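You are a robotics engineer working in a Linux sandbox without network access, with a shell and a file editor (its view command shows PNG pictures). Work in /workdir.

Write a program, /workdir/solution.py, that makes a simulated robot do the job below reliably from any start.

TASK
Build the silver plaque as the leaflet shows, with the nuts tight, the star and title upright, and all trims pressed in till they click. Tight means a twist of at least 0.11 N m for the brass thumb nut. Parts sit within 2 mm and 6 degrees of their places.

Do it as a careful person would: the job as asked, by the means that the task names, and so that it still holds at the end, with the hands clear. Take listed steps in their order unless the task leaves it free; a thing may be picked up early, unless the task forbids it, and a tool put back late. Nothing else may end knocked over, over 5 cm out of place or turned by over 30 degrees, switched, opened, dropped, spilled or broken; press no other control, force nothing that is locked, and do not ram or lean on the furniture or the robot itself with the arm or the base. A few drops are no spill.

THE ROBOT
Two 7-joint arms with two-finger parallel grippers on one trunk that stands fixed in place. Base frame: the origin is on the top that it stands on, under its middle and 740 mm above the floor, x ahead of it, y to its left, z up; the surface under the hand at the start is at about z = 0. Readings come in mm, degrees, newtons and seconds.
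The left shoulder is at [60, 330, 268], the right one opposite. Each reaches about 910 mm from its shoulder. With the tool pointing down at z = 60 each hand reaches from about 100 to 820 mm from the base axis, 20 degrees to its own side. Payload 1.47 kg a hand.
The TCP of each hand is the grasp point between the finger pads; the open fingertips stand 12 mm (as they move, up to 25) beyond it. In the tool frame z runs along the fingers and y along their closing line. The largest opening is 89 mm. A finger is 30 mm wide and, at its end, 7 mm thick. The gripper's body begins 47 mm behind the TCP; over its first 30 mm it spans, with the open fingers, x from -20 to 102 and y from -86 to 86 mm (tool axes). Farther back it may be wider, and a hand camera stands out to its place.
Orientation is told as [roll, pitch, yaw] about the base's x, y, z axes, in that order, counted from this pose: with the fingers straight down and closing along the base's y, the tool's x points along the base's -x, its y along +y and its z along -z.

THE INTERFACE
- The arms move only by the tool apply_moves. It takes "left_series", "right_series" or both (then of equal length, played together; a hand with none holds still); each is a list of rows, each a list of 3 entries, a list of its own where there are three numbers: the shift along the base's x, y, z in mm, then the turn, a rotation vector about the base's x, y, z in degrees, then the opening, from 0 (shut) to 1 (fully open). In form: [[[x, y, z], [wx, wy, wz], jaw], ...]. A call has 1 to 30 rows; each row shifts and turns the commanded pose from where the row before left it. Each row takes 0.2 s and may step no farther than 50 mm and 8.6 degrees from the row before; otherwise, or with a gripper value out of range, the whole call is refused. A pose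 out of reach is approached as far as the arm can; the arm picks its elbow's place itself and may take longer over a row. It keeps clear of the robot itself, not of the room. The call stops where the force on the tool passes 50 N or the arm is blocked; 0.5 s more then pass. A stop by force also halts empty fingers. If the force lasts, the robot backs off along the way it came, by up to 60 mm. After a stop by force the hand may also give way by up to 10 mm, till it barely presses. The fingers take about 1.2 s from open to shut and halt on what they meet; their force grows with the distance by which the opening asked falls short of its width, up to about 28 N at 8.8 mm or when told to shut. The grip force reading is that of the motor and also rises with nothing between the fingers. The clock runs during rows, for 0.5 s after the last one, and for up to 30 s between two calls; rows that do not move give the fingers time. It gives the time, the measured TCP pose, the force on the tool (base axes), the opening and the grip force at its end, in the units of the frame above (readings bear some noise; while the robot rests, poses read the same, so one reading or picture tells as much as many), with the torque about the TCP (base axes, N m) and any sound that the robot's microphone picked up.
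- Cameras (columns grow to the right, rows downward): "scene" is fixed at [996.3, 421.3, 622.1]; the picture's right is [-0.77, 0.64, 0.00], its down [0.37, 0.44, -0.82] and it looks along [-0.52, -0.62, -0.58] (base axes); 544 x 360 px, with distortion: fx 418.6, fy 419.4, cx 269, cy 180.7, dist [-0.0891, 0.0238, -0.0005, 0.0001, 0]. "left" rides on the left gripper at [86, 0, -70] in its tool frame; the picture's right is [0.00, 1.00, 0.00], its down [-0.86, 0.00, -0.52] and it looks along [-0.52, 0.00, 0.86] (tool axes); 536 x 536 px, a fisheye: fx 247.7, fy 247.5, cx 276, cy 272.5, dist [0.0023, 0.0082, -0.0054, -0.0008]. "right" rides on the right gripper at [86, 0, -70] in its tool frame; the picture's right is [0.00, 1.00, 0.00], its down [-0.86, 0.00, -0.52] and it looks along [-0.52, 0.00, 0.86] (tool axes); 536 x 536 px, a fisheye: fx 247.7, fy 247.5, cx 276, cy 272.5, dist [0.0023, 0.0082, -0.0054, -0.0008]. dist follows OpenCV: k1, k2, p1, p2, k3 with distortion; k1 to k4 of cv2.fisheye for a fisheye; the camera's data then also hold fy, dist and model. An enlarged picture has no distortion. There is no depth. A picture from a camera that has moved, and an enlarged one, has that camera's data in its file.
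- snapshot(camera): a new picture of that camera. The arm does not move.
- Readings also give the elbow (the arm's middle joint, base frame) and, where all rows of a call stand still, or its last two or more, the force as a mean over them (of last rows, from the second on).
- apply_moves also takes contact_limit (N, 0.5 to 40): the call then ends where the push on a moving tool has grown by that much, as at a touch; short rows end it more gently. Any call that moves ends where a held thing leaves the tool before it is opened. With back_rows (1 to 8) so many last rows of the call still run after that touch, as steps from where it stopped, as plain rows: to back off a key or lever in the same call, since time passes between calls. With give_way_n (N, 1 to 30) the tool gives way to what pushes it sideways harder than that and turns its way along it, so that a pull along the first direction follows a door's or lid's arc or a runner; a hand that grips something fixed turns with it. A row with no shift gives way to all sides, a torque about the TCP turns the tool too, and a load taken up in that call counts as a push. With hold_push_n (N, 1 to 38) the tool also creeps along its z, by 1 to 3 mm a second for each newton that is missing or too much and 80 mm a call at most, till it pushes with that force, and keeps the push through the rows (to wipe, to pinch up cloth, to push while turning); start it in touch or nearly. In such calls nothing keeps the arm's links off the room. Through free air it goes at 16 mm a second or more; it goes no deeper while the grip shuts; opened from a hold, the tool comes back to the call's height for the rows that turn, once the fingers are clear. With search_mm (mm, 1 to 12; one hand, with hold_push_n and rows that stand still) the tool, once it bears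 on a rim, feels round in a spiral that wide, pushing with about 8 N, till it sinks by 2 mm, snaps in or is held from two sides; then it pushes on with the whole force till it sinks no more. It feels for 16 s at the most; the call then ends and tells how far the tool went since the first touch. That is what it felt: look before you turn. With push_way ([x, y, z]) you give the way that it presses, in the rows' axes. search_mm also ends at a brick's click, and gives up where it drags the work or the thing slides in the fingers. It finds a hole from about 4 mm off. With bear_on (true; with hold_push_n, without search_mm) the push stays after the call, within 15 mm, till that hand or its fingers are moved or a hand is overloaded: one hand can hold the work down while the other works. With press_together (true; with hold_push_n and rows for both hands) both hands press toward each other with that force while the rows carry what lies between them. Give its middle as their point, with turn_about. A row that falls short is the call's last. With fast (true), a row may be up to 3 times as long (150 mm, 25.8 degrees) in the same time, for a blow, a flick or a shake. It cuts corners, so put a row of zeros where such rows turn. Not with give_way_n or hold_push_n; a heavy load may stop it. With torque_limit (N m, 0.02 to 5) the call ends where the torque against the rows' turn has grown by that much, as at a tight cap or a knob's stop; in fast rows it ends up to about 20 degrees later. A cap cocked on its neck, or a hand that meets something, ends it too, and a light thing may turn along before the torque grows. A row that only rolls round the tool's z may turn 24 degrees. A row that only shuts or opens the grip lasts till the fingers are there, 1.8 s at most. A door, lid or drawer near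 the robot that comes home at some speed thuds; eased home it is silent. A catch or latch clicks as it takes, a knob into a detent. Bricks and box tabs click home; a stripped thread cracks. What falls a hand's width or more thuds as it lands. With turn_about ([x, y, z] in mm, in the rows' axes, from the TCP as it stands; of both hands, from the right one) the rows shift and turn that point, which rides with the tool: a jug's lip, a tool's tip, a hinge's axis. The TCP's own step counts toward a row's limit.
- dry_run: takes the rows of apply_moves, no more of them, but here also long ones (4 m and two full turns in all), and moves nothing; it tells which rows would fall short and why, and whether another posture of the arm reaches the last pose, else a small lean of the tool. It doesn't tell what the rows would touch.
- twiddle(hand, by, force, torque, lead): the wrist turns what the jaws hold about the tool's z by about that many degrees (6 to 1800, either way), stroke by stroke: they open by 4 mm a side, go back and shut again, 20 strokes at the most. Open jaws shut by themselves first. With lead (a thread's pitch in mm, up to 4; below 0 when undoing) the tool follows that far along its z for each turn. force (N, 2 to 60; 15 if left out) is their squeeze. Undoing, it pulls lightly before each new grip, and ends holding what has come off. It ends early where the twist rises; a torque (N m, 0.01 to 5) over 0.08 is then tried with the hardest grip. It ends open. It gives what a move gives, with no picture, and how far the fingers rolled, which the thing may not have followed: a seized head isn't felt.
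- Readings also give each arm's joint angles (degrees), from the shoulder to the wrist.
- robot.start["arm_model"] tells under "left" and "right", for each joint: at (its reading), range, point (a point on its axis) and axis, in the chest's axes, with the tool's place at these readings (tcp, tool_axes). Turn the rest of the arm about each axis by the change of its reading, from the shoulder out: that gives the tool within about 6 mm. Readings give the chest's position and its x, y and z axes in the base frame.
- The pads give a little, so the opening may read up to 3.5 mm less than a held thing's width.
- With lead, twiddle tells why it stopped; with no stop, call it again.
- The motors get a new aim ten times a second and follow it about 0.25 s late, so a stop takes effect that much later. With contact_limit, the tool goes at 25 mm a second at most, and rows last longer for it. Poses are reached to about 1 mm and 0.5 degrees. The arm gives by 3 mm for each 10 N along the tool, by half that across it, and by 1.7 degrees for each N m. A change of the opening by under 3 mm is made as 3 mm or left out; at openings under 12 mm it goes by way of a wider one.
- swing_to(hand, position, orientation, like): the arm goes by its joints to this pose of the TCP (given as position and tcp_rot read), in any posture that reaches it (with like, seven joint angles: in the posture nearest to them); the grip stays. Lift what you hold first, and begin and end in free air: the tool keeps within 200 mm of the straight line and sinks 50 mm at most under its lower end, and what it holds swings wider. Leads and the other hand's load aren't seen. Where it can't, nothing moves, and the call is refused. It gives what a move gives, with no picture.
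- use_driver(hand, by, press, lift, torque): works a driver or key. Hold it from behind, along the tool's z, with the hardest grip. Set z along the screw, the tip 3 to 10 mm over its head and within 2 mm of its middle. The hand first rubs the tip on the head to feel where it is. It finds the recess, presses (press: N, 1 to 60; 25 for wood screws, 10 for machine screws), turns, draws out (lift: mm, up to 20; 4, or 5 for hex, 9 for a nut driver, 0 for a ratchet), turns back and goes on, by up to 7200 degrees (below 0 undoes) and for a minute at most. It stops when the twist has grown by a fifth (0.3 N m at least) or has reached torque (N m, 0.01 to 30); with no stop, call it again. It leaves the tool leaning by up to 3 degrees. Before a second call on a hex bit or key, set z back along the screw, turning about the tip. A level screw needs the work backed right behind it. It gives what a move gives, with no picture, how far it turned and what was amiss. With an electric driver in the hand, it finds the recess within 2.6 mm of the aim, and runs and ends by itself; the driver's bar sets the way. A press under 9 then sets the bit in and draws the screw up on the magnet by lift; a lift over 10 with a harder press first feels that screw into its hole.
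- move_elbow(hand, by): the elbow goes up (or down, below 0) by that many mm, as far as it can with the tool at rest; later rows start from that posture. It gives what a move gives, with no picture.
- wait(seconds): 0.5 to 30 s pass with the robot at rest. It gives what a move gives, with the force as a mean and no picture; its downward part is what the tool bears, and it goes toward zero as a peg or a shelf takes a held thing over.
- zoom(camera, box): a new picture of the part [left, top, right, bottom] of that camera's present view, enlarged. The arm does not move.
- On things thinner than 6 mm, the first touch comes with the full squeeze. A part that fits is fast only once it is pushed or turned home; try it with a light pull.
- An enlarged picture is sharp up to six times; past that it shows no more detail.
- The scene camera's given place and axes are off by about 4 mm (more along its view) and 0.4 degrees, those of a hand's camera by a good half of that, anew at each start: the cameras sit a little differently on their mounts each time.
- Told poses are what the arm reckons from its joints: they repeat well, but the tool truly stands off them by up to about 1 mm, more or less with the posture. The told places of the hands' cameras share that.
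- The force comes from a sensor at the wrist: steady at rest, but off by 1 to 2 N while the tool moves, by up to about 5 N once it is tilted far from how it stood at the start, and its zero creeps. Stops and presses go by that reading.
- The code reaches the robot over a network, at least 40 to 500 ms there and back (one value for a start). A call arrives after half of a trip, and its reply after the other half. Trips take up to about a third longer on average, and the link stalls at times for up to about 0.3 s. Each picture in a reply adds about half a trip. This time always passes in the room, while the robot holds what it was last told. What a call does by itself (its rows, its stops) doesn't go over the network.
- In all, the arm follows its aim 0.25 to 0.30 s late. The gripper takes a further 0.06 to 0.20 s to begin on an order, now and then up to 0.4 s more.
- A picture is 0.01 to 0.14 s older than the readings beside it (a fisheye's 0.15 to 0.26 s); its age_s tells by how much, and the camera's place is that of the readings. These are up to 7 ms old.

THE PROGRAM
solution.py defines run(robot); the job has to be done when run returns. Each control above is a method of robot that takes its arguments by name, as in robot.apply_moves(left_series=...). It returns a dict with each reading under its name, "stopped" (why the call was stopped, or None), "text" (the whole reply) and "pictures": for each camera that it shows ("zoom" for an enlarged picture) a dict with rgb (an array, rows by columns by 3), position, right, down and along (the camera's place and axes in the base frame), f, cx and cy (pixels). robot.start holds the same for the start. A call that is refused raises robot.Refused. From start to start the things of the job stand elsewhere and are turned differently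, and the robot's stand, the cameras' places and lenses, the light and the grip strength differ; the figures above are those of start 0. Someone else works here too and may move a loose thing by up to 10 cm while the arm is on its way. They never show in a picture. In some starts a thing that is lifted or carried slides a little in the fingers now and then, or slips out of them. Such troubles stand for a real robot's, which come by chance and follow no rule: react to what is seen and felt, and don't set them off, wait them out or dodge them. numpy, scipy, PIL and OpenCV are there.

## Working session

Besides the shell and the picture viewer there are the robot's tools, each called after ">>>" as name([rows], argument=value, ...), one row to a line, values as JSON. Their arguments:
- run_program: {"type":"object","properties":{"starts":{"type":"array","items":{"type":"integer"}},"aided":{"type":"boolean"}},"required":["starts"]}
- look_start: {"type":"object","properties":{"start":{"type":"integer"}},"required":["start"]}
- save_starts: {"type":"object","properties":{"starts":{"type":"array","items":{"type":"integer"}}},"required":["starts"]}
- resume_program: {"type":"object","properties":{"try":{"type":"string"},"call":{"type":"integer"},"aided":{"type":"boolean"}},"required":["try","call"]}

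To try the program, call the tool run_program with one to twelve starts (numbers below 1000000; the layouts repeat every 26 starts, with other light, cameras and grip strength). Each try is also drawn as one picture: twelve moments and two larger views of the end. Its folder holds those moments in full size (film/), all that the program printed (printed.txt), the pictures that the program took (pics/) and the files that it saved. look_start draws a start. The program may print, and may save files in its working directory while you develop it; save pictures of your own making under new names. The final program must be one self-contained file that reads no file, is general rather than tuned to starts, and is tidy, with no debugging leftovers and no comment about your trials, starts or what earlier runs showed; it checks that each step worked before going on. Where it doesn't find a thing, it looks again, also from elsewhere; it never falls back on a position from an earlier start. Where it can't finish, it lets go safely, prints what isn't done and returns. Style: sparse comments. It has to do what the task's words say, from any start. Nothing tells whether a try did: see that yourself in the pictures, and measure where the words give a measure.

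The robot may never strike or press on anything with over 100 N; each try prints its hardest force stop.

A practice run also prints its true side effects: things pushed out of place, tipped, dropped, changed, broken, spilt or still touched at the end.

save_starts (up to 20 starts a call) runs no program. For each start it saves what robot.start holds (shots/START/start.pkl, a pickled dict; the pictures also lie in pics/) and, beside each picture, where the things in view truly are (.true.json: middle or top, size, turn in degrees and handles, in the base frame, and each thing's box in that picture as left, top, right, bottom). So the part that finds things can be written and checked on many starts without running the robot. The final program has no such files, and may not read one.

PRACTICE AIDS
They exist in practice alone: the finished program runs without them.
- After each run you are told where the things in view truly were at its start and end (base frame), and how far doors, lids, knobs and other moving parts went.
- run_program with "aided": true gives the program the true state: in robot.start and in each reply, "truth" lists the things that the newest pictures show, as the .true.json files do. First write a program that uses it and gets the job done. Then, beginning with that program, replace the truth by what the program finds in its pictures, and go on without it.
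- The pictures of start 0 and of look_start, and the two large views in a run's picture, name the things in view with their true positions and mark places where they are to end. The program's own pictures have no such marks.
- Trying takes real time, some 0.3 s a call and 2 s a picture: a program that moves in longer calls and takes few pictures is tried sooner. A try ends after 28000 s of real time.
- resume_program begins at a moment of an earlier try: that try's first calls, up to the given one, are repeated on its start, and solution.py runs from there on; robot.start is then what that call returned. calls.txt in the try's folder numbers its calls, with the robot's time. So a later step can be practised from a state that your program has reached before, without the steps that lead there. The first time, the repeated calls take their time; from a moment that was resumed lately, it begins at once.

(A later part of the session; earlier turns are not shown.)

>>> run_program(starts=[0,1,3,4,6,9,12,14,17,20,22,24])

```text
start 0: the program ran to its end; ended at 439 s after 275 calls; force stops 0; side effects: none; picture: runs/037_start0/film.png
truly, at the start (base frame, mm): plaque back middle [438.0, -149.0, 31.0], turned 88.0 degrees; brown window card middle [391.0, -405.0, 17.0], turned 90.0 degrees; black window card middle [549.0, -519.0, 17.0], turned 90.0 degrees; blue window card middle [391.0, -291.0, 17.0], turned 90.0 degrees; red window card middle [549.0, -405.0, 17.0], turned 90.0 degrees; silver window card middle [391.0, -519.0, 17.0], turned 90.0 degrees; mirror tile middle [549.0, -291.0, 16.0], turned 90.0 degrees; black collar middle [488.0, -2.0, 10.0], turned 175.0 degrees; black collar middle [552.0, -35.0, 4.0], turned -121.0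 degrees; black collar middle [618.0, 116.0, 10.0], turned 28.0 degrees; black collar middle [555.0, 106.0, 10.0], turned 173.0 degrees; brass thumb nut middle [412.0, 47.0, 14.0], turned 167.0 degrees; brass thumb nut middle [525.0, 17.0, 14.0], turned 28.0 degrees; brass thumb nut middle [415.0, 156.0, 14.0], turned 54.0 degrees; brass thumb nut middle [551.0, 161.0, 14.0], turned -129.0 degrees; blue gem stud middle [579.0, 8.0, 14.0], turned 60.0 degrees
truly, at the end (base frame, mm): plaque back middle [438.0, -149.0, 31.0], turned 88.0 degrees; brown window card middle [439.0, -149.0, 23.0], turned 88.0 degrees; black window card middle [549.0, -519.0, 17.0], turned 90.0 degrees; blue window card middle [390.0, -286.0, 23.0], turned 88.0 degrees; red window card middle [549.0, -405.0, 17.0], turned 90.0 degrees; silver window card middle [391.0, -519.0, 17.0], turned 90.0 degrees; mirror tile middle [453.0, -242.0, 14.0], turned 167.0 degrees; black collar middle [488.0, -2.0, 10.0], turned 175.0 degrees; black collar middle [552.0, -35.0, 4.0], turned -121.0 degrees; black collar middle [618.0, 116.0, 10.0], turned 28.0 degrees; black collar middle [555.0, 106.0, 10.0], turned 173.0 degrees; brass thumb nut middle [412.0, 47.0, 14.0], turned 167.0 degrees; brass thumb nut middle [525.0, 17.0, 14.0], turned 28.0 degrees; brass thumb nut middle [415.0, 156.0, 14.0], turned 54.0 degrees; brass thumb nut middle [551.0, 161.0, 14.0], turned -129.0 degrees; blue gem stud middle [579.0, 8.0, 14.0], turned 60.0 degrees
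brown card: dropped on purpose
mirror tile: dropped on purpose
mirror tile: the fingers met something over the mirror tile
mirror tile: dropped on purpose
mirror tile: the mirror tile lies where it cannot be gripped
mirror tile: the mirror tile lies where it cannot be gripped
mirror tile: the mirror tile lies where it cannot be gripped
mirror tile: the mirror tile lies where it cannot be gripped
FAILED mirror tile

start 1: the program ran to its end; ended at 906 s after 457 calls; force stops 0; side effects: none; picture: runs/037_start1/film.png
truly, at the start (base frame, mm): plaque back middle [414.0, -49.0, 31.0], turned -86.0 degrees; brown window card middle [391.0, -305.0, 17.0], turned 90.0 degrees; black window card middle [549.0, -419.0, 17.0], turned 90.0 degrees; blue window card middle [391.0, -191.0, 17.0], turned 90.0 degrees; red window card middle [549.0, -305.0, 17.0], turned 90.0 degrees; silver window card middle [391.0, -419.0, 17.0], turned 90.0 degrees; mirror tile middle [549.0, -191.0, 16.0], turned 90.0 degrees; black collar middle [358.0, 98.0, 10.0], turned 156.0 degrees; black collar middle [503.0, 160.0, 10.0], turned 46.0 degrees; black collar middle [381.0, 210.0, 10.0], turned 111.0 degrees; black collar middle [394.0, 347.0, 4.0], turned -154.0 degrees; brass thumb nut middle [497.0, 118.0, 14.0], turned -128.0 degrees; brass thumb nut middle [559.0, 81.0, 14.0], turned -90.0 degrees; brass thumb nut middle [616.0, 204.0, 8.0], turned -178.0 degrees; brass thumb nut middle [496.0, 197.0, 14.0], turned -37.0 degrees; blue gem stud middle [482.0, 67.0, 8.0], turned -127.0 degrees
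truly, at the end (base frame, mm): plaque back middle [414.0, -48.0, 31.0], turned -86.0 degrees; brown window card middle [415.0, -48.0, 23.0], turned -86.0 degrees; black window card middle [414.0, -48.0, 28.0], turned -86.0 degrees; blue window card middle [415.0, -48.0, 33.0], turned -86.0 degrees; red window card middle [414.0, -48.0, 38.0], turned -86.0 degrees; silver window card middle [414.0, -48.0, 43.0], turned -86.0 degrees; mirror tile middle [433.0, -47.0, 22.0], turned -176.0 degrees; black collar middle [358.0, 98.0, 10.0], turned 156.0 degrees; black collar middle [503.0, 160.0, 10.0], turned 46.0 degrees; black collar middle [381.0, 210.0, 10.0], turned 111.0 degrees; black collar middle [394.0, 347.0, 4.0], turned -154.0 degrees; brass thumb nut middle [497.0, 118.0, 14.0], turned -128.0 degrees; brass thumb nut middle [559.0, 81.0, 14.0], turned -90.0 degrees; brass thumb nut middle [616.0, 204.0, 8.0], turned -178.0 degrees; brass thumb nut middle [496.0, 197.0, 14.0], turned -37.0 degrees; blue gem stud middle [482.0, 67.0, 8.0], turned -127.0 degrees
brown card: dropped on purpose
mirror tile: dropped on purpose
mirror tile: the fingers missed the mirror tile
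mirror tile: dropped on purpose
black card: dropped on purpose
blue card: dropped on purpose
red card: dropped on purpose
red card: the fingers met something over the red card
silver card: dropped on purpose

start 3: the program ran to its end; ended at 668 s after 397 calls; force stops 0; side effects: none; picture: runs/037_start3/film.png
truly, at the start (base frame, mm): plaque back middle [451.0, -31.0, 31.0], turned 87.0 degrees; brown window card middle [391.0, -305.0, 17.0], turned 90.0 degrees; black window card middle [549.0, -419.0, 17.0], turned 90.0 degrees; blue window card middle [391.0, -191.0, 17.0], turned 90.0 degrees; red window card middle [549.0, -305.0, 17.0], turned 90.0 degrees; silver window card middle [391.0, -419.0, 17.0], turned 90.0 degrees; mirror tile middle [549.0, -191.0, 16.0], turned 90.0 degrees; black collar middle [579.0, 54.0, 4.0], turned -135.0 degrees; black collar middle [389.0, 129.0, 10.0], turned 163.0 degrees; black collar middle [605.0, 301.0, 7.0], turned 3.0 degrees; black collar middle [496.0, 227.0, 10.0], turned -36.0 degrees; brass thumb nut middle [563.0, 126.0, 14.0], turned 60.0 degrees; brass thumb nut middle [396.0, 88.0, 14.0], turned -161.0 degrees; brass thumb nut middle [342.0, 97.0, 8.0], turned 146.0 degrees; brass thumb nut middle [538.0, 237.0, 14.0], turned -127.0 degrees; blue gem stud middle [478.0, 102.0, 14.0], turned 102.0 degrees
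truly, at the end (base frame, mm): plaque back middle [451.0, -31.0, 31.0], turned 87.0 degrees; brown window card middle [451.0, -31.0, 23.0], turned 87.0 degrees; black window card middle [451.0, -31.0, 28.0], turned 87.0 degrees; blue window card middle [451.0, -31.0, 33.0], turned 87.0 degrees; red window card middle [451.0, -31.0, 38.0], turned 87.0 degrees; silver window card middle [450.0, -32.0, 43.0], turned 87.0 degrees; mirror tile middle [432.0, -31.0, 22.0], turned 87.0 degrees; black collar middle [579.0, 54.0, 4.0], turned -135.0 degrees; black collar middle [389.0, 129.0, 10.0], turned 163.0 degrees; black collar middle [605.0, 301.0, 7.0], turned 3.0 degrees; black collar middle [496.0, 227.0, 10.0], turned -36.0 degrees; brass thumb nut middle [563.0, 126.0, 14.0], turned 60.0 degrees; brass thumb nut middle [396.0, 88.0, 14.0], turned -161.0 degrees; brass thumb nut middle [342.0, 97.0, 8.0], turned 146.0 degrees; brass thumb nut middle [538.0, 237.0, 14.0], turned -127.0 degrees; blue gem stud middle [478.0, 102.0, 14.0], turned 102.0 degrees
finding the parts: no card shows well enough to check the camera by
readying the right hand: no card shows well enough to check the camera by
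brown card: dropped on purpose
mirror tile: dropped on purpose
mirror tile: dropped on purpose
black card: dropped on purpose
blue card: dropped on purpose
red card: dropped on purpose
silver card: dropped on purpose

start 4: the program ran to its end; ended at 709 s after 403 calls; force stops 0; side effects: none; picture: runs/037_start4/film.png
truly, at the start (base frame, mm): plaque back middle [415.0, 78.0, 31.0], turned 90.0 degrees; brown window card middle [411.0, -202.0, 17.0], turned 90.0 degrees; black window card middle [569.0, -316.0, 17.0], turned 90.0 degrees; blue window card middle [411.0, -88.0, 17.0], turned 90.0 degrees; red window card middle [569.0, -202.0, 17.0], turned 90.0 degrees; silver window card middle [411.0, -316.0, 17.0], turned 90.0 degrees; mirror tile middle [569.0, -88.0, 16.0], turned 90.0 degrees; black collar middle [458.0, 166.0, 4.0], turned 172.0 degrees; black collar middle [570.0, 257.0, 10.0], turned 90.0 degrees; black collar middle [613.0, 218.0, 4.0], turned -32.0 degrees; black collar middle [599.0, 373.0, 10.0], turned 45.0 degrees; brass thumb nut middle [365.0, 223.0, 14.0], turned -106.0 degrees; brass thumb nut middle [527.0, 248.0, 14.0], turned -175.0 degrees; brass thumb nut middle [411.0, 383.0, 14.0], turned -175.0 degrees; brass thumb nut middle [545.0, 371.0, 14.0], turned -171.0 degrees; blue gem stud middle [551.0, 145.0, 8.0], turned -98.0 degrees
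truly, at the end (base frame, mm): plaque back middle [415.0, 78.0, 31.0], turned 89.0 degrees; brown window card middle [415.0, 79.0, 23.0], turned 89.0 degrees; black window card middle [415.0, 78.0, 28.0], turned 90.0 degrees; blue window card middle [415.0, 78.0, 33.0], turned 90.0 degrees; red window card middle [415.0, 78.0, 38.0], turned 90.0 degrees; silver window card middle [415.0, 78.0, 43.0], turned 90.0 degrees; mirror tile middle [396.0, 79.0, 22.0], turned 89.0 degrees; black collar middle [458.0, 166.0, 4.0], turned 172.0 degrees; black collar middle [570.0, 257.0, 10.0], turned 90.0 degrees; black collar middle [613.0, 218.0, 4.0], turned -32.0 degrees; black collar middle [599.0, 373.0, 10.0], turned 45.0 degrees; brass thumb nut middle [365.0, 223.0, 14.0], turned -106.0 degrees; brass thumb nut middle [527.0, 248.0, 14.0], turned -175.0 degrees; brass thumb nut middle [411.0, 383.0, 14.0], turned -175.0 degrees; brass thumb nut middle [545.0, 371.0, 14.0], turned -171.0 degrees; blue gem stud middle [551.0, 145.0, 8.0], turned -98.0 degrees
brown card: dropped on purpose
mirror tile: dropped on purpose
mirror tile: dropped on purpose
black card: dropped on purpose
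blue card: dropped on purpose
red card: dropped on purpose
silver card: dropped on purpose
silver card: the fingers met something over the silver card

start 6: the program ran to its end; ended at 668 s after 398 calls; force stops 0; side effects: none; picture: runs/037_start6/film.png
truly, at the start (base frame, mm): plaque back middle [412.0, -52.0, 31.0], turned 87.0 degrees; brown window card middle [391.0, -305.0, 17.0], turned 90.0 degrees; black window card middle [549.0, -419.0, 17.0], turned 90.0 degrees; blue window card middle [391.0, -191.0, 17.0], turned 90.0 degrees; red window card middle [549.0, -305.0, 17.0], turned 90.0 degrees; silver window card middle [391.0, -419.0, 17.0], turned 90.0 degrees; mirror tile middle [549.0, -191.0, 16.0], turned 90.0 degrees; black collar middle [579.0, 33.0, 4.0], turned 33.0 degrees; black collar middle [464.0, 68.0, 7.0], turned -176.0 degrees; black collar middle [522.0, 303.0, 4.0], turned -153.0 degrees; black collar middle [394.0, 272.0, 10.0], turned 150.0 degrees; brass thumb nut middle [400.0, 123.0, 14.0], turned 137.0 degrees; brass thumb nut middle [483.0, 125.0, 14.0], turned -57.0 degrees; brass thumb nut middle [597.0, 159.0, 14.0], turned 106.0 degrees; brass thumb nut middle [596.0, 275.0, 14.0], turned 34.0 degrees; blue gem stud middle [373.0, 77.0, 14.0], turned -71.0 degrees
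truly, at the end (base frame, mm): plaque back middle [412.0, -51.0, 31.0], turned 87.0 degrees; brown window card middle [412.0, -51.0, 23.0], turned 87.0 degrees; black window card middle [412.0, -51.0, 28.0], turned 87.0 degrees; blue window card middle [412.0, -51.0, 33.0], turned 87.0 degrees; red window card middle [412.0, -51.0, 38.0], turned 87.0 degrees; silver window card middle [412.0, -51.0, 43.0], turned 87.0 degrees; mirror tile middle [394.0, -50.0, 22.0], turned 176.0 degrees; black collar middle [579.0, 33.0, 4.0], turned 33.0 degrees; black collar middle [464.0, 68.0, 7.0], turned -176.0 degrees; black collar middle [522.0, 303.0, 4.0], turned -153.0 degrees; black collar middle [394.0, 272.0, 10.0], turned 150.0 degrees; brass thumb nut middle [400.0, 123.0, 14.0], turned 137.0 degrees; brass thumb nut middle [483.0, 125.0, 14.0], turned -57.0 degrees; brass thumb nut middle [597.0, 159.0, 14.0], turned 106.0 degrees; brass thumb nut middle [596.0, 275.0, 14.0], turned 34.0 degrees; blue gem stud middle [373.0, 77.0, 14.0], turned -71.0 degrees
brown card: dropped on purpose
mirror tile: dropped on purpose
mirror tile: dropped on purpose
black card: dropped on purpose
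blue card: dropped on purpose
red card: dropped on purpose
silver card: dropped on purpose

start 9: the program ran to its end; ended at 1267 s after 654 calls; force stops 0; side effects: none; picture: runs/037_start9/film.png
truly, at the start (base frame, mm): plaque back middle [465.0, 63.0, 31.0], turned 93.0 degrees; brown window card middle [391.0, -205.0, 17.0], turned 90.0 degrees; black window card middle [549.0, -319.0, 17.0], turned 90.0 degrees; blue window card middle [391.0, -91.0, 17.0], turned 90.0 degrees; red window card middle [549.0, -205.0, 17.0], turned 90.0 degrees; silver window card middle [391.0, -319.0, 17.0], turned 90.0 degrees; mirror tile middle [549.0, -91.0, 16.0], turned 90.0 degrees; black collar middle [404.0, 221.0, 10.0], turned -98.0 degrees; black collar middle [540.0, 232.0, 10.0], turned -160.0 degrees; black collar middle [596.0, 362.0, 10.0], turned -20.0 degrees; black collar middle [533.0, 314.0, 10.0], turned 173.0 degrees; brass thumb nut middle [535.0, 163.0, 8.0], turned -95.0 degrees; brass thumb nut middle [388.0, 187.0, 14.0], turned -1.0 degrees; brass thumb nut middle [343.0, 344.0, 8.0], turned 161.0 degrees; brass thumb nut middle [346.0, 205.0, 11.0], turned 139.0 degrees; blue gem stud middle [436.0, 149.0, 8.0], turned 137.0 degrees
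truly, at the end (base frame, mm): plaque back middle [465.0, 63.0, 31.0], turned 93.0 degrees; brown window card middle [465.0, 63.0, 23.0], turned 93.0 degrees; black window card middle [549.0, -319.0, 17.0], turned 90.0 degrees; blue window card middle [391.0, -91.0, 17.0], turned 90.0 degrees; red window card middle [549.0, -205.0, 17.0], turned 90.0 degrees; silver window card middle [391.0, -319.0, 17.0], turned 90.0 degrees; mirror tile middle [446.0, 62.0, 22.0], turned 93.0 degrees; black collar middle [404.0, 221.0, 10.0], turned -98.0 degrees; black collar middle [540.0, 232.0, 10.0], turned -160.0 degrees; black collar middle [596.0, 362.0, 10.0], turned -20.0 degrees; black collar middle [533.0, 314.0, 10.0], turned 173.0 degrees; brass thumb nut middle [535.0, 163.0, 8.0], turned -95.0 degrees; brass thumb nut middle [388.0, 187.0, 14.0], turned -1.0 degrees; brass thumb nut middle [343.0, 344.0, 8.0], turned 161.0 degrees; brass thumb nut middle [346.0, 205.0, 11.0], turned 139.0 degrees; blue gem stud middle [436.0, 149.0, 8.0], turned 137.0 degrees
brown card: dropped on purpose
mirror tile: dropped on purpose
mirror tile: dropped on purpose
mirror tile: the mirror tile is not to be seen
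mirror tile: the mirror tile is not to be seen
mirror tile: the mirror tile is not to be seen
mirror tile: the mirror tile is not to be seen
mirror tile: the mirror tile is not to be seen
FAILED mirror tile

start 12: the program ran to its end; ended at 1088 s after 574 calls; force stops 0; side effects: none; picture: runs/037_start12/film.png
truly, at the start (base frame, mm): plaque back middle [404.0, 71.0, 31.0], turned 88.0 degrees; brown window card middle [391.0, -205.0, 17.0], turned 90.0 degrees; black window card middle [549.0, -319.0, 17.0], turned 90.0 degrees; blue window card middle [391.0, -91.0, 17.0], turned 90.0 degrees; red window card middle [549.0, -205.0, 17.0], turned 90.0 degrees; silver window card middle [391.0, -319.0, 17.0], turned 90.0 degrees; mirror tile middle [549.0, -91.0, 16.0], turned 90.0 degrees; black collar middle [414.0, 222.0, 10.0], turned -118.0 degrees; black collar middle [493.0, 245.0, 10.0], turned -98.0 degrees; black collar middle [369.0, 344.0, 10.0], turned 20.0 degrees; black collar middle [585.0, 174.0, 8.0], turned 56.0 degrees; brass thumb nut middle [527.0, 169.0, 8.0], turned -62.0 degrees; brass thumb nut middle [477.0, 204.0, 14.0], turned 67.0 degrees; brass thumb nut middle [551.0, 391.0, 14.0], turned 108.0 degrees; brass thumb nut middle [480.0, 300.0, 14.0], turned 64.0 degrees; blue gem stud middle [461.0, 166.0, 8.0], turned -102.0 degrees
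truly, at the end (base frame, mm): plaque back middle [404.0, 75.0, 31.0], turned 87.0 degrees; brown window card middle [405.0, 75.0, 23.0], turned 87.0 degrees; black window card middle [404.0, 75.0, 28.0], turned 87.0 degrees; blue window card middle [404.0, 75.0, 33.0], turned 87.0 degrees; red window card middle [404.0, 75.0, 38.0], turned 87.0 degrees; silver window card middle [405.0, 74.0, 43.0], turned 87.0 degrees; mirror tile middle [386.0, 76.0, 22.0], turned 86.0 degrees; black collar middle [414.0, 222.0, 10.0], turned -118.0 degrees; black collar middle [493.0, 245.0, 10.0], turned -98.0 degrees; black collar middle [369.0, 344.0, 10.0], turned 20.0 degrees; black collar middle [585.0, 174.0, 8.0], turned 56.0 degrees; brass thumb nut middle [527.0, 169.0, 8.0], turned -62.0 degrees; brass thumb nut middle [477.0, 204.0, 14.0], turned 67.0 degrees; brass thumb nut middle [551.0, 391.0, 14.0], turned 108.0 degrees; brass thumb nut middle [480.0, 300.0, 14.0], turned 64.0 degrees; blue gem stud middle [461.0, 166.0, 8.0], turned -102.0 degrees
brown card: dropped on purpose
mirror tile: dropped on purpose
mirror tile: dropped on purpose
mirror tile: the mirror tile is not to be seen
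mirror tile: the fingers missed the mirror tile
black card: dropped on purpose
blue card: dropped on purpose
red card: dropped on purpose
silver card: dropped on purpose

start 14: the program ran to its end; ended at 815 s after 445 calls; force stops 0; side effects: none; picture: runs/037_start14/film.png
truly, at the start (base frame, mm): plaque back middle [433.0, 14.0, 31.0], turned 95.0 degrees; brown window card middle [391.0, -255.0, 17.0], turned 90.0 degrees; black window card middle [549.0, -369.0, 17.0], turned 90.0 degrees; blue window card middle [391.0, -141.0, 17.0], turned 90.0 degrees; red window card middle [549.0, -255.0, 17.0], turned 90.0 degrees; silver window card middle [391.0, -369.0, 17.0], turned 90.0 degrees; mirror tile middle [549.0, -141.0, 16.0], turned 90.0 degrees; black collar middle [572.0, 90.0, 4.0], turned 96.0 degrees; black collar middle [547.0, 185.0, 10.0], turned -125.0 degrees; black collar middle [554.0, 306.0, 10.0], turned 101.0 degrees; black collar middle [617.0, 162.0, 4.0], turned -105.0 degrees; brass thumb nut middle [426.0, 154.0, 14.0], turned -148.0 degrees; brass thumb nut middle [517.0, 114.0, 8.0], turned 139.0 degrees; brass thumb nut middle [597.0, 223.0, 14.0], turned -131.0 degrees; brass thumb nut middle [340.0, 318.0, 9.0], turned -95.0 degrees; blue gem stud middle [458.0, 108.0, 7.0], turned -139.0 degrees
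truly, at the end (base frame, mm): plaque back middle [434.0, 15.0, 31.0], turned 95.0 degrees; brown window card middle [434.0, 15.0, 23.0], turned 95.0 degrees; black window card middle [434.0, 15.0, 28.0], turned 95.0 degrees; blue window card middle [434.0, 15.0, 33.0], turned 96.0 degrees; red window card middle [435.0, 15.0, 38.0], turned 96.0 degrees; silver window card middle [435.0, 15.0, 43.0], turned 96.0 degrees; mirror tile middle [415.0, 12.0, 22.0], turned -175.0 degrees; black collar middle [572.0, 90.0, 4.0], turned 96.0 degrees; black collar middle [547.0, 185.0, 10.0], turned -125.0 degrees; black collar middle [554.0, 306.0, 10.0], turned 101.0 degrees; black collar middle [617.0, 162.0, 4.0], turned -105.0 degrees; brass thumb nut middle [426.0, 154.0, 14.0], turned -148.0 degrees; brass thumb nut middle [517.0, 114.0, 8.0], turned 139.0 degrees; brass thumb nut middle [597.0, 223.0, 14.0], turned -131.0 degrees; brass thumb nut middle [340.0, 318.0, 9.0], turned -95.0 degrees; blue gem stud middle [458.0, 108.0, 7.0], turned -139.0 degrees
brown card: dropped on purpose
mirror tile: dropped on purpose
mirror tile: dropped on purpose
mirror tile: the fingers met something over the mirror tile
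black card: dropped on purpose
blue card: dropped on purpose
red card: dropped on purpose
silver card: dropped on purpose

start 17: the program ran to its end; ended at 694 s after 389 calls; force stops 0; side effects: none; picture: runs/037_start17/film.png
truly, at the start (base frame, mm): plaque back middle [475.0, -32.0, 31.0], turned -86.0 degrees; brown window card middle [391.0, -305.0, 17.0], turned 90.0 degrees; black window card middle [549.0, -419.0, 17.0], turned 90.0 degrees; blue window card middle [391.0, -191.0, 17.0], turned 90.0 degrees; red window card middle [549.0, -305.0, 17.0], turned 90.0 degrees; silver window card middle [391.0, -419.0, 17.0], turned 90.0 degrees; mirror tile middle [549.0, -191.0, 16.0], turned 90.0 degrees; black collar middle [413.0, 150.0, 10.0], turned 85.0 degrees; black collar middle [554.0, 67.0, 7.0], turned -9.0 degrees; black collar middle [616.0, 253.0, 4.0], turned 72.0 degrees; black collar middle [397.0, 258.0, 10.0], turned -53.0 degrees; brass thumb nut middle [461.0, 64.0, 8.0], turned -1.0 degrees; brass thumb nut middle [565.0, 160.0, 14.0], turned -41.0 degrees; brass thumb nut middle [615.0, 112.0, 11.0], turned 108.0 degrees; brass thumb nut middle [617.0, 180.0, 8.0], turned 82.0 degrees; blue gem stud middle [513.0, 66.0, 8.0], turned 120.0 degrees
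truly, at the end (base frame, mm): plaque back middle [475.0, -33.0, 31.0], turned -86.0 degrees; brown window card middle [475.0, -33.0, 23.0], turned -86.0 degrees; black window card middle [475.0, -33.0, 28.0], turned -86.0 degrees; blue window card middle [475.0, -33.0, 33.0], turned -86.0 degrees; red window card middle [475.0, -33.0, 38.0], turned -86.0 degrees; silver window card middle [475.0, -34.0, 43.0], turned -86.0 degrees; mirror tile middle [494.0, -31.0, 22.0], turned 95.0 degrees; black collar middle [413.0, 150.0, 10.0], turned 85.0 degrees; black collar middle [554.0, 67.0, 7.0], turned -9.0 degrees; black collar middle [616.0, 253.0, 4.0], turned 72.0 degrees; black collar middle [397.0, 258.0, 10.0], turned -53.0 degrees; brass thumb nut middle [461.0, 64.0, 8.0], turned -1.0 degrees; brass thumb nut middle [565.0, 160.0, 14.0], turned -41.0 degrees; brass thumb nut middle [615.0, 112.0, 11.0], turned 108.0 degrees; brass thumb nut middle [617.0, 180.0, 8.0], turned 82.0 degrees; blue gem stud middle [513.0, 66.0, 8.0], turned 120.0 degrees
brown card: dropped on purpose
mirror tile: dropped on purpose
mirror tile: dropped on purpose
black card: dropped on purpose
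blue card: dropped on purpose
red card: dropped on purpose
silver card: dropped on purpose

start 20: the program ran to its end; ended at 687 s after 362 calls; force stops 0; side effects: none; picture: runs/037_start20/film.png
truly, at the start (base frame, mm): plaque back middle [422.0, 25.0, 31.0], turned -95.0 degrees; brown window card middle [391.0, -255.0, 17.0], turned 90.0 degrees; black window card middle [549.0, -369.0, 17.0], turned 90.0 degrees; blue window card middle [391.0, -141.0, 17.0], turned 90.0 degrees; red window card middle [549.0, -255.0, 17.0], turned 90.0 degrees; silver window card middle [391.0, -369.0, 17.0], turned 90.0 degrees; mirror tile middle [549.0, -141.0, 16.0], turned 90.0 degrees; black collar middle [364.0, 129.0, 10.0], turned 150.0 degrees; black collar middle [541.0, 100.0, 4.0], turned 165.0 degrees; black collar middle [481.0, 354.0, 4.0], turned -92.0 degrees; black collar middle [610.0, 178.0, 8.0], turned 57.0 degrees; brass thumb nut middle [409.0, 175.0, 14.0], turned -156.0 degrees; brass thumb nut middle [581.0, 117.0, 11.0], turned 169.0 degrees; brass thumb nut middle [427.0, 333.0, 14.0], turned 20.0 degrees; brass thumb nut middle [375.0, 354.0, 8.0], turned -8.0 degrees; blue gem stud middle [415.0, 129.0, 14.0], turned -52.0 degrees
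truly, at the end (base frame, mm): plaque back middle [423.0, 24.0, 31.0], turned -95.0 degrees; brown window card middle [424.0, 25.0, 23.0], turned -95.0 degrees; black window card middle [423.0, 24.0, 28.0], turned -96.0 degrees; blue window card middle [423.0, 25.0, 33.0], turned -95.0 degrees; red window card middle [424.0, 24.0, 38.0], turned -95.0 degrees; silver window card middle [423.0, 24.0, 43.0], turned -95.0 degrees; mirror tile middle [442.0, 23.0, 22.0], turned 175.0 degrees; black collar middle [364.0, 129.0, 10.0], turned 150.0 degrees; black collar middle [541.0, 100.0, 4.0], turned 165.0 degrees; black collar middle [481.0, 354.0, 4.0], turned -92.0 degrees; black collar middle [610.0, 178.0, 8.0], turned 57.0 degrees; brass thumb nut middle [409.0, 175.0, 14.0], turned -156.0 degrees; brass thumb nut middle [581.0, 117.0, 11.0], turned 169.0 degrees; brass thumb nut middle [427.0, 333.0, 14.0], turned 20.0 degrees; brass thumb nut middle [375.0, 354.0, 8.0], turned -8.0 degrees; blue gem stud middle [415.0, 129.0, 14.0], turned -52.0 degrees
brown card: dropped on purpose
mirror tile: dropped on purpose
mirror tile: dropped on purpose
black card: dropped on purpose
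blue card: dropped on purpose
red card: dropped on purpose
silver card: dropped on purpose

start 22: the program ran to its end; ended at 848 s after 499 calls; force stops 0; side effects: none; picture: runs/037_start22/film.png
truly, at the start (base frame, mm): plaque back middle [425.0, -34.0, 31.0], turned 83.0 degrees; brown window card middle [391.0, -305.0, 17.0], turned 90.0 degrees; black window card middle [549.0, -419.0, 17.0], turned 90.0 degrees; blue window card middle [391.0, -191.0, 17.0], turned 90.0 degrees; red window card middle [549.0, -305.0, 17.0], turned 90.0 degrees; silver window card middle [391.0, -419.0, 17.0], turned 90.0 degrees; mirror tile middle [549.0, -191.0, 16.0], turned 90.0 degrees; black collar middle [582.0, 48.0, 4.0], turned -141.0 degrees; black collar middle [428.0, 114.0, 10.0], turned 96.0 degrees; black collar middle [386.0, 276.0, 10.0], turned -95.0 degrees; black collar middle [361.0, 237.0, 10.0], turned -92.0 degrees; brass thumb nut middle [548.0, 120.0, 14.0], turned -60.0 degrees; brass thumb nut middle [512.0, 106.0, 14.0], turned 27.0 degrees; brass thumb nut middle [343.0, 121.0, 8.0], turned -92.0 degrees; brass thumb nut middle [416.0, 215.0, 14.0], turned 95.0 degrees; blue gem stud middle [526.0, 67.0, 8.0], turned -152.0 degrees
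truly, at the end (base frame, mm): plaque back middle [425.0, -34.0, 31.0], turned 83.0 degrees; brown window card middle [426.0, -34.0, 23.0], turned 83.0 degrees; black window card middle [426.0, -34.0, 28.0], turned 83.0 degrees; blue window card middle [426.0, -34.0, 33.0], turned 83.0 degrees; red window card middle [426.0, -34.0, 38.0], turned 83.0 degrees; silver window card middle [426.0, -34.0, 43.0], turned 83.0 degrees; mirror tile middle [407.0, -32.0, 22.0], turned 173.0 degrees; black collar middle [582.0, 48.0, 4.0], turned -141.0 degrees; black collar middle [428.0, 114.0, 10.0], turned 96.0 degrees; black collar middle [386.0, 276.0, 10.0], turned -95.0 degrees; black collar middle [361.0, 237.0, 10.0], turned -92.0 degrees; brass thumb nut middle [548.0, 120.0, 14.0], turned -60.0 degrees; brass thumb nut middle [512.0, 106.0, 14.0], turned 27.0 degrees; brass thumb nut middle [343.0, 121.0, 8.0], turned -92.0 degrees; brass thumb nut middle [416.0, 215.0, 14.0], turned 95.0 degrees; blue gem stud middle [526.0, 67.0, 8.0], turned -152.0 degrees
brown card: dropped on purpose
mirror tile: dropped on purpose
mirror tile: dropped on purpose
black card: dropped on purpose
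blue card: dropped on purpose
red card: dropped on purpose
silver card: dropped on purpose

start 24: the program ran to its end; ended at 777 s after 449 calls; force stops 0; side effects: none; picture: runs/037_start24/film.png
truly, at the start (base frame, mm): plaque back middle [397.0, -70.0, 31.0], turned 99.0 degrees; brown window card middle [391.0, -355.0, 17.0], turned 90.0 degrees; black window card middle [549.0, -469.0, 17.0], turned 90.0 degrees; blue window card middle [391.0, -241.0, 17.0], turned 90.0 degrees; red window card middle [549.0, -355.0, 17.0], turned 90.0 degrees; silver window card middle [391.0, -469.0, 17.0], turned 90.0 degrees; mirror tile middle [549.0, -241.0, 16.0], turned 90.0 degrees; black collar middle [523.0, 15.0, 4.0], turned -134.0 degrees; black collar middle [500.0, 59.0, 10.0], turned 0.0 degrees; black collar middle [617.0, 223.0, 4.0], turned -116.0 degrees; black collar middle [531.0, 145.0, 10.0], turned -178.0 degrees; brass thumb nut middle [375.0, 71.0, 14.0], turned -26.0 degrees; brass thumb nut middle [534.0, 78.0, 14.0], turned 67.0 degrees; brass thumb nut middle [594.0, 93.0, 14.0], turned 156.0 degrees; brass thumb nut middle [479.0, 137.0, 14.0], turned 117.0 degrees; blue gem stud middle [424.0, 29.0, 14.0], turned 20.0 degrees
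truly, at the end (base frame, mm): plaque back middle [396.0, -71.0, 31.0], turned 99.0 degrees; brown window card middle [397.0, -70.0, 23.0], turned 99.0 degrees; black window card middle [396.0, -71.0, 28.0], turned 99.0 degrees; blue window card middle [396.0, -71.0, 33.0], turned 99.0 degrees; red window card middle [396.0, -71.0, 38.0], turned 99.0 degrees; silver window card middle [365.0, -244.0, 9.0], turned 92.0 degrees; mirror tile middle [378.0, -73.0, 22.0], turned 99.0 degrees; black collar middle [523.0, 15.0, 4.0], turned -134.0 degrees; black collar middle [500.0, 59.0, 10.0], turned 0.0 degrees; black collar middle [617.0, 223.0, 4.0], turned -116.0 degrees; black collar middle [531.0, 145.0, 10.0], turned -178.0 degrees; brass thumb nut middle [375.0, 71.0, 14.0], turned -26.0 degrees; brass thumb nut middle [534.0, 78.0, 14.0], turned 67.0 degrees; brass thumb nut middle [594.0, 93.0, 14.0], turned 156.0 degrees; brass thumb nut middle [479.0, 137.0, 14.0], turned 117.0 degrees; blue gem stud middle [424.0, 29.0, 14.0], turned 20.0 degrees
brown card: dropped on purpose
mirror tile: dropped on purpose
mirror tile: dropped on purpose
black card: dropped on purpose
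blue card: dropped on purpose
red card: dropped on purpose
silver card: dropped on purpose
silver card: the fingers met something over the silver card
silver card: the fingers met something over the silver card
silver card: the fingers met something over the silver card
silver card: the fingers met something over the silver card
silver card: the fingers met something over the silver card
silver card: the fingers met something over the silver card
FAILED silver card
```

```bash
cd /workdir
echo == 3; grep -E 'calibrate |resting|TROUBLE no card|spot' runs/037_start3/log.txt | grep -v '^#' | head -24 | cut -c1-165
echo == 9;  awk '/^==== step/{on=($4=="mirror")} on' runs/037_start9/log.txt | grep -E 'DROP|LOCSHEET|TROUBLE|side_shown|pic' | tail -n +12 | head -40 | cut -c1-150
echo == 24;  awk '/^==== step/{on=($4=="silver")} on' runs/037_start24/log.txt | grep -E 'DROP|LOCSHEET|TAKE|feel<close|pic' | cut -c1-170 | sed -n '4,24p'
```

```text
== 3
   fit surest<resting<calibrate [ 393.22 -196.07   10.53] tilt 0 yaw 180.0 d [-0.78  0.83 -3.47  0.    0.   -0.02] q 0.42
   fit surest<resting<calibrate [ 393.22 -195.04   10.52] tilt 0 yaw -180.0 d [-0.78  1.86 -3.48  0.    0.    0.01] q 0.43
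   fit surest<resting<calibrate [ 393.32 -308.4    10.68] tilt 0 yaw 180.0 d [ 1.32  0.5  -3.32  0.    0.   -0.03] q 0.49
   fit surest<resting<calibrate [ 393.32 -308.38   10.67] tilt 0 yaw 180.0 d [ 1.32  0.52 -3.33  0.    0.   -0.03] q 0.49
   fit surest<resting<calibrate [ 551.04 -309.51   10.9 ] tilt 0 yaw 179.9 d [ 3.04 -0.61 -3.1   0.    0.   -0.13] q 0.38
   fit surest<resting<calibrate [ 551.06 -308.73   10.85] tilt 0 yaw 179.9 d [ 3.06  0.17 -3.15  0.    0.   -0.1 ] q 0.40
!!!! TROUBLE no card shows well enough to check the camera by ['find_parts', 'calibrate']
   fit surest<resting<calibrate [ 393.24 -187.36   11.3 ] tilt 0 yaw 179.9 d [-2.76  0.04 -2.7   0.    0.   -0.07] q 0.98
   fit surest<resting<calibrate [ 393.24 -187.36   11.3 ] tilt 0 yaw 179.9 d [-2.76  0.04 -2.7   0.    0.   -0.07] q 0.98
   fit side_shown<resting<calibrate [ 393.17 -187.34   11.3 ] tilt 0 yaw 179.9 d [-0.08  0.01  0.    0.    0.    0.  ] q 0.95
   calibrate [ 390.15 -190.08   14.  ] tilt 0 yaw -179.9 q 0.91 [ 1.9  -1.41 -4.39 -0.04  0.31  0.01]
   fit surest<resting<calibrate [ 391.72 -298.25   12.19] tilt 0 yaw 180.0 d [-4.28  1.15 -1.81  0.    0.   -0.02] q 0.42
   fit surest<resting<calibrate [ 391.72 -297.58   12.16] tilt 0 yaw 180.0 d [-4.28  1.82 -1.84  0.    0.   -0.03] q 0.40
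   fit surest<resting<calibrate [ 549.18 -296.85   11.51] tilt 0 yaw 180.0 d [-0.82  2.55 -2.49  0.    0.   -0.01] q 0.45
   fit surest<resting<calibrate [ 549.18 -296.85   11.51] tilt 0 yaw 180.0 d [-0.82  2.55 -2.49  0.    0.   -0.01] q 0.45
   fit surest<resting<calibrate [ 391.53 -187.07   11.8 ] tilt 0 yaw -180.0 d [-4.47  0.33 -2.2   0.    0.    0.01] q 0.60
   fit surest<resting<calibrate [ 391.53 -187.07   11.8 ] tilt 0 yaw -180.0 d [-4.47  0.33 -2.2   0.    0.    0.01] q 0.60
!!!! TROUBLE no card shows well enough to check the camera by ['change_hands', 'calibrate']
   fit surest<resting<calibrate [ 391.69 -308.73   11.99] tilt 0 yaw -180.0 d [-0.31 -2.33 -2.01  0.    0.    0.01] q 0.98
   fit surest<resting<calibrate [ 391.69 -308.73   11.99] tilt 0 yaw -180.0 d [-0.31 -2.33 -2.01  0.    0.    0.01] q 0.98
   fit side_shown<resting<calibrate [ 391.64 -308.76   11.99] tilt 0 yaw -180.0 d [-0.05 -0.03  0.    0.    0.    0.  ] q 0.96
   calibrate [ 390.67 -305.59   14.  ] tilt 0 yaw 179.9 q 0.92 [-0.   -1.52 -3.52 -0.02 -0.17 -0.02]
   fit surest<resting<fit_sheet [ 390.96 -305.7    13.97] tilt 0 yaw 179.9 d [-1.04  0.7  -0.03  0.    0.   -0.13] q 0.99
   fit surest<resting<fit_sheet [ 390.96 -305.7    13.97] tilt 0 yaw 179.9 d [-1.04  0.7  -0.03  0.    0.   -0.13] q 0.99
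== 9
   pic 077_look_from
   pic 078_look_from
   pic 079_look_from
   LOCSHEET mirror tile [446.12  62.18  18.53] tilt 4 yaw 3.1 q 0.56 from [446.    62.27  15.  ] tilt 0 yaw 0.0
   fit side_shown<fit_sheet<see_sheet [446.08  62.33  18.53] tilt 4 yaw 3.1 d [-0.05  0.15  0.    0.    0.    0.  ] q 0.11
   pic 080_look_from
   pic 081_look_from
   pic 082_look_from
   LOCSHEET mirror tile [503.07 -53.34   9.81] tilt 12 yaw -1.0 q 0.89 from [500.   -49.73  15.  ] tilt 0 yaw 0.0
   fit side_shown<fit_sheet<see_sheet [502.99 -53.38   9.81] tilt 12 yaw -1.0 d [-0.08 -0.04  0.    0.    0.    0.  ] q 0.65
   fit side_shown<fit_sheet<see_sheet [502.99 -53.38   9.81] tilt 12 yaw -1.0 d [-0.08 -0.04  0.    0.    0.    0.  ] q 0.65
   pic 083_look_from
   pic 084_look_from
   pic 085_check_held
   pic 086_sight
   DROP mirror tile at [446.   61.5  84.2] in plaque [19.02  0.11 84.2 ]
!!!! TROUBLE dropped on purpose ['lay', 'drop_in', 'bring2', 'bring', 'insert', 'go', 'play2']
   pic 087_overviews
   pic 088_look_from
   pic 089_look_from
   pic 090_look_from
   LOCSHEET mirror tile [533.72 195.59  82.04] tilt 50 yaw 1.3 q 0.37 from [530.   192.95  58.  ] tilt 0 yaw 0.0
   pic 091_look_from
   pic 092_look_from
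   pic 093_look_from
   LOCSHEET mirror tile [399.44 182.69  54.17] tilt 10 yaw -0.7 q 0.34 from [406.   192.95  58.  ] tilt 0 yaw 0.0
   pic 094_look_from
   pic 095_look_from
   pic 096_look_from
   pic 097_look_from
   LOCSHEET mirror tile [ 503.89 -329.81   33.12] tilt 42 yaw -2.6 q 0.35 from [ 508.   -326.22   58.  ] tilt 0 yaw 0.0
   pic 098_look_from
   pic 099_look_from
   pic 100_look_from
   LOCSHEET mirror tile [ 601.11 -122.72    2.39] tilt 1 yaw 90.1 q 0.32 from [ 598.   -126.22    1.  ] tilt 0 yaw 85.0
   pic 101_look_from
   pic 102_look_from
   pic 103_look_from
   pic 104_look_from
   LOCSHEET mirror tile [370.77 -92.32  -5.94] tilt 20 yaw 0.1 q 0.52 from [368.   -92.02   1.  ] tilt 0 yaw 0.0
== 24
   DROP silver card at [ 406.6 -246.   128.1] in plaque [ 15.83 174.2  128.1 ]
   pic 120_overviews
   pic 121_look_from
   pic 122_look_from
   pic 123_look_from
   LOCSHEET silver card [ 364.68 -245.03    6.04] tilt 0 yaw -178.5 q 0.86 from [ 364.  -247.9    0. ] tilt 0 yaw -180.0
   pic 124_look_from
   TAKE silver card [ 404.4  -243.98   28.66] yaw -88 held [ -0.   -39.75  22.58] open 62.5 score 11.8
#368 642s r play2<feel<close_on 4 [405.1, -243.7, 34.4] [0.2, -0.1, -88.7] F [0.4, -0.4, 1.0] Tz -0.01 gap 61.9 0.2 q [44, 3, -29, 153, 3, 25, -79] ['stopped in row 4 (ri
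   pic 125_look_from
   pic 126_look_from
   pic 127_look_from
   LOCSHEET silver card [ 364.67 -245.05    6.3 ] tilt 0 yaw -178.5 q 0.90 from [ 364.68 -245.03    6.04] tilt 0 yaw -178.5
   pic 128_look_from
   TAKE silver card [ 346.62 -283.81   32.04] yaw -178 held [ 19.   -38.25  25.82] open 21.5 score 8.8
#382 666s r play2<feel<close_on 4 [347.0, -284.2, 36.9] [-0.2, 0.3, -178.3] F [0.6, -0.6, 0.7] Tz -0.02 gap 21.2 0.1 q [19, -9, -11, 166, -4, 23, 10] ['stopped in row 4 (
   pic 129_look_from
   pic 130_look_from
   pic 131_look_from
   LOCSHEET silver card [ 364.69 -245.03    6.14] tilt 0 yaw -178.5 q 0.90 from [ 364.67 -245.05    6.3 ] tilt 0 yaw -178.5
   pic 132_look_from
```

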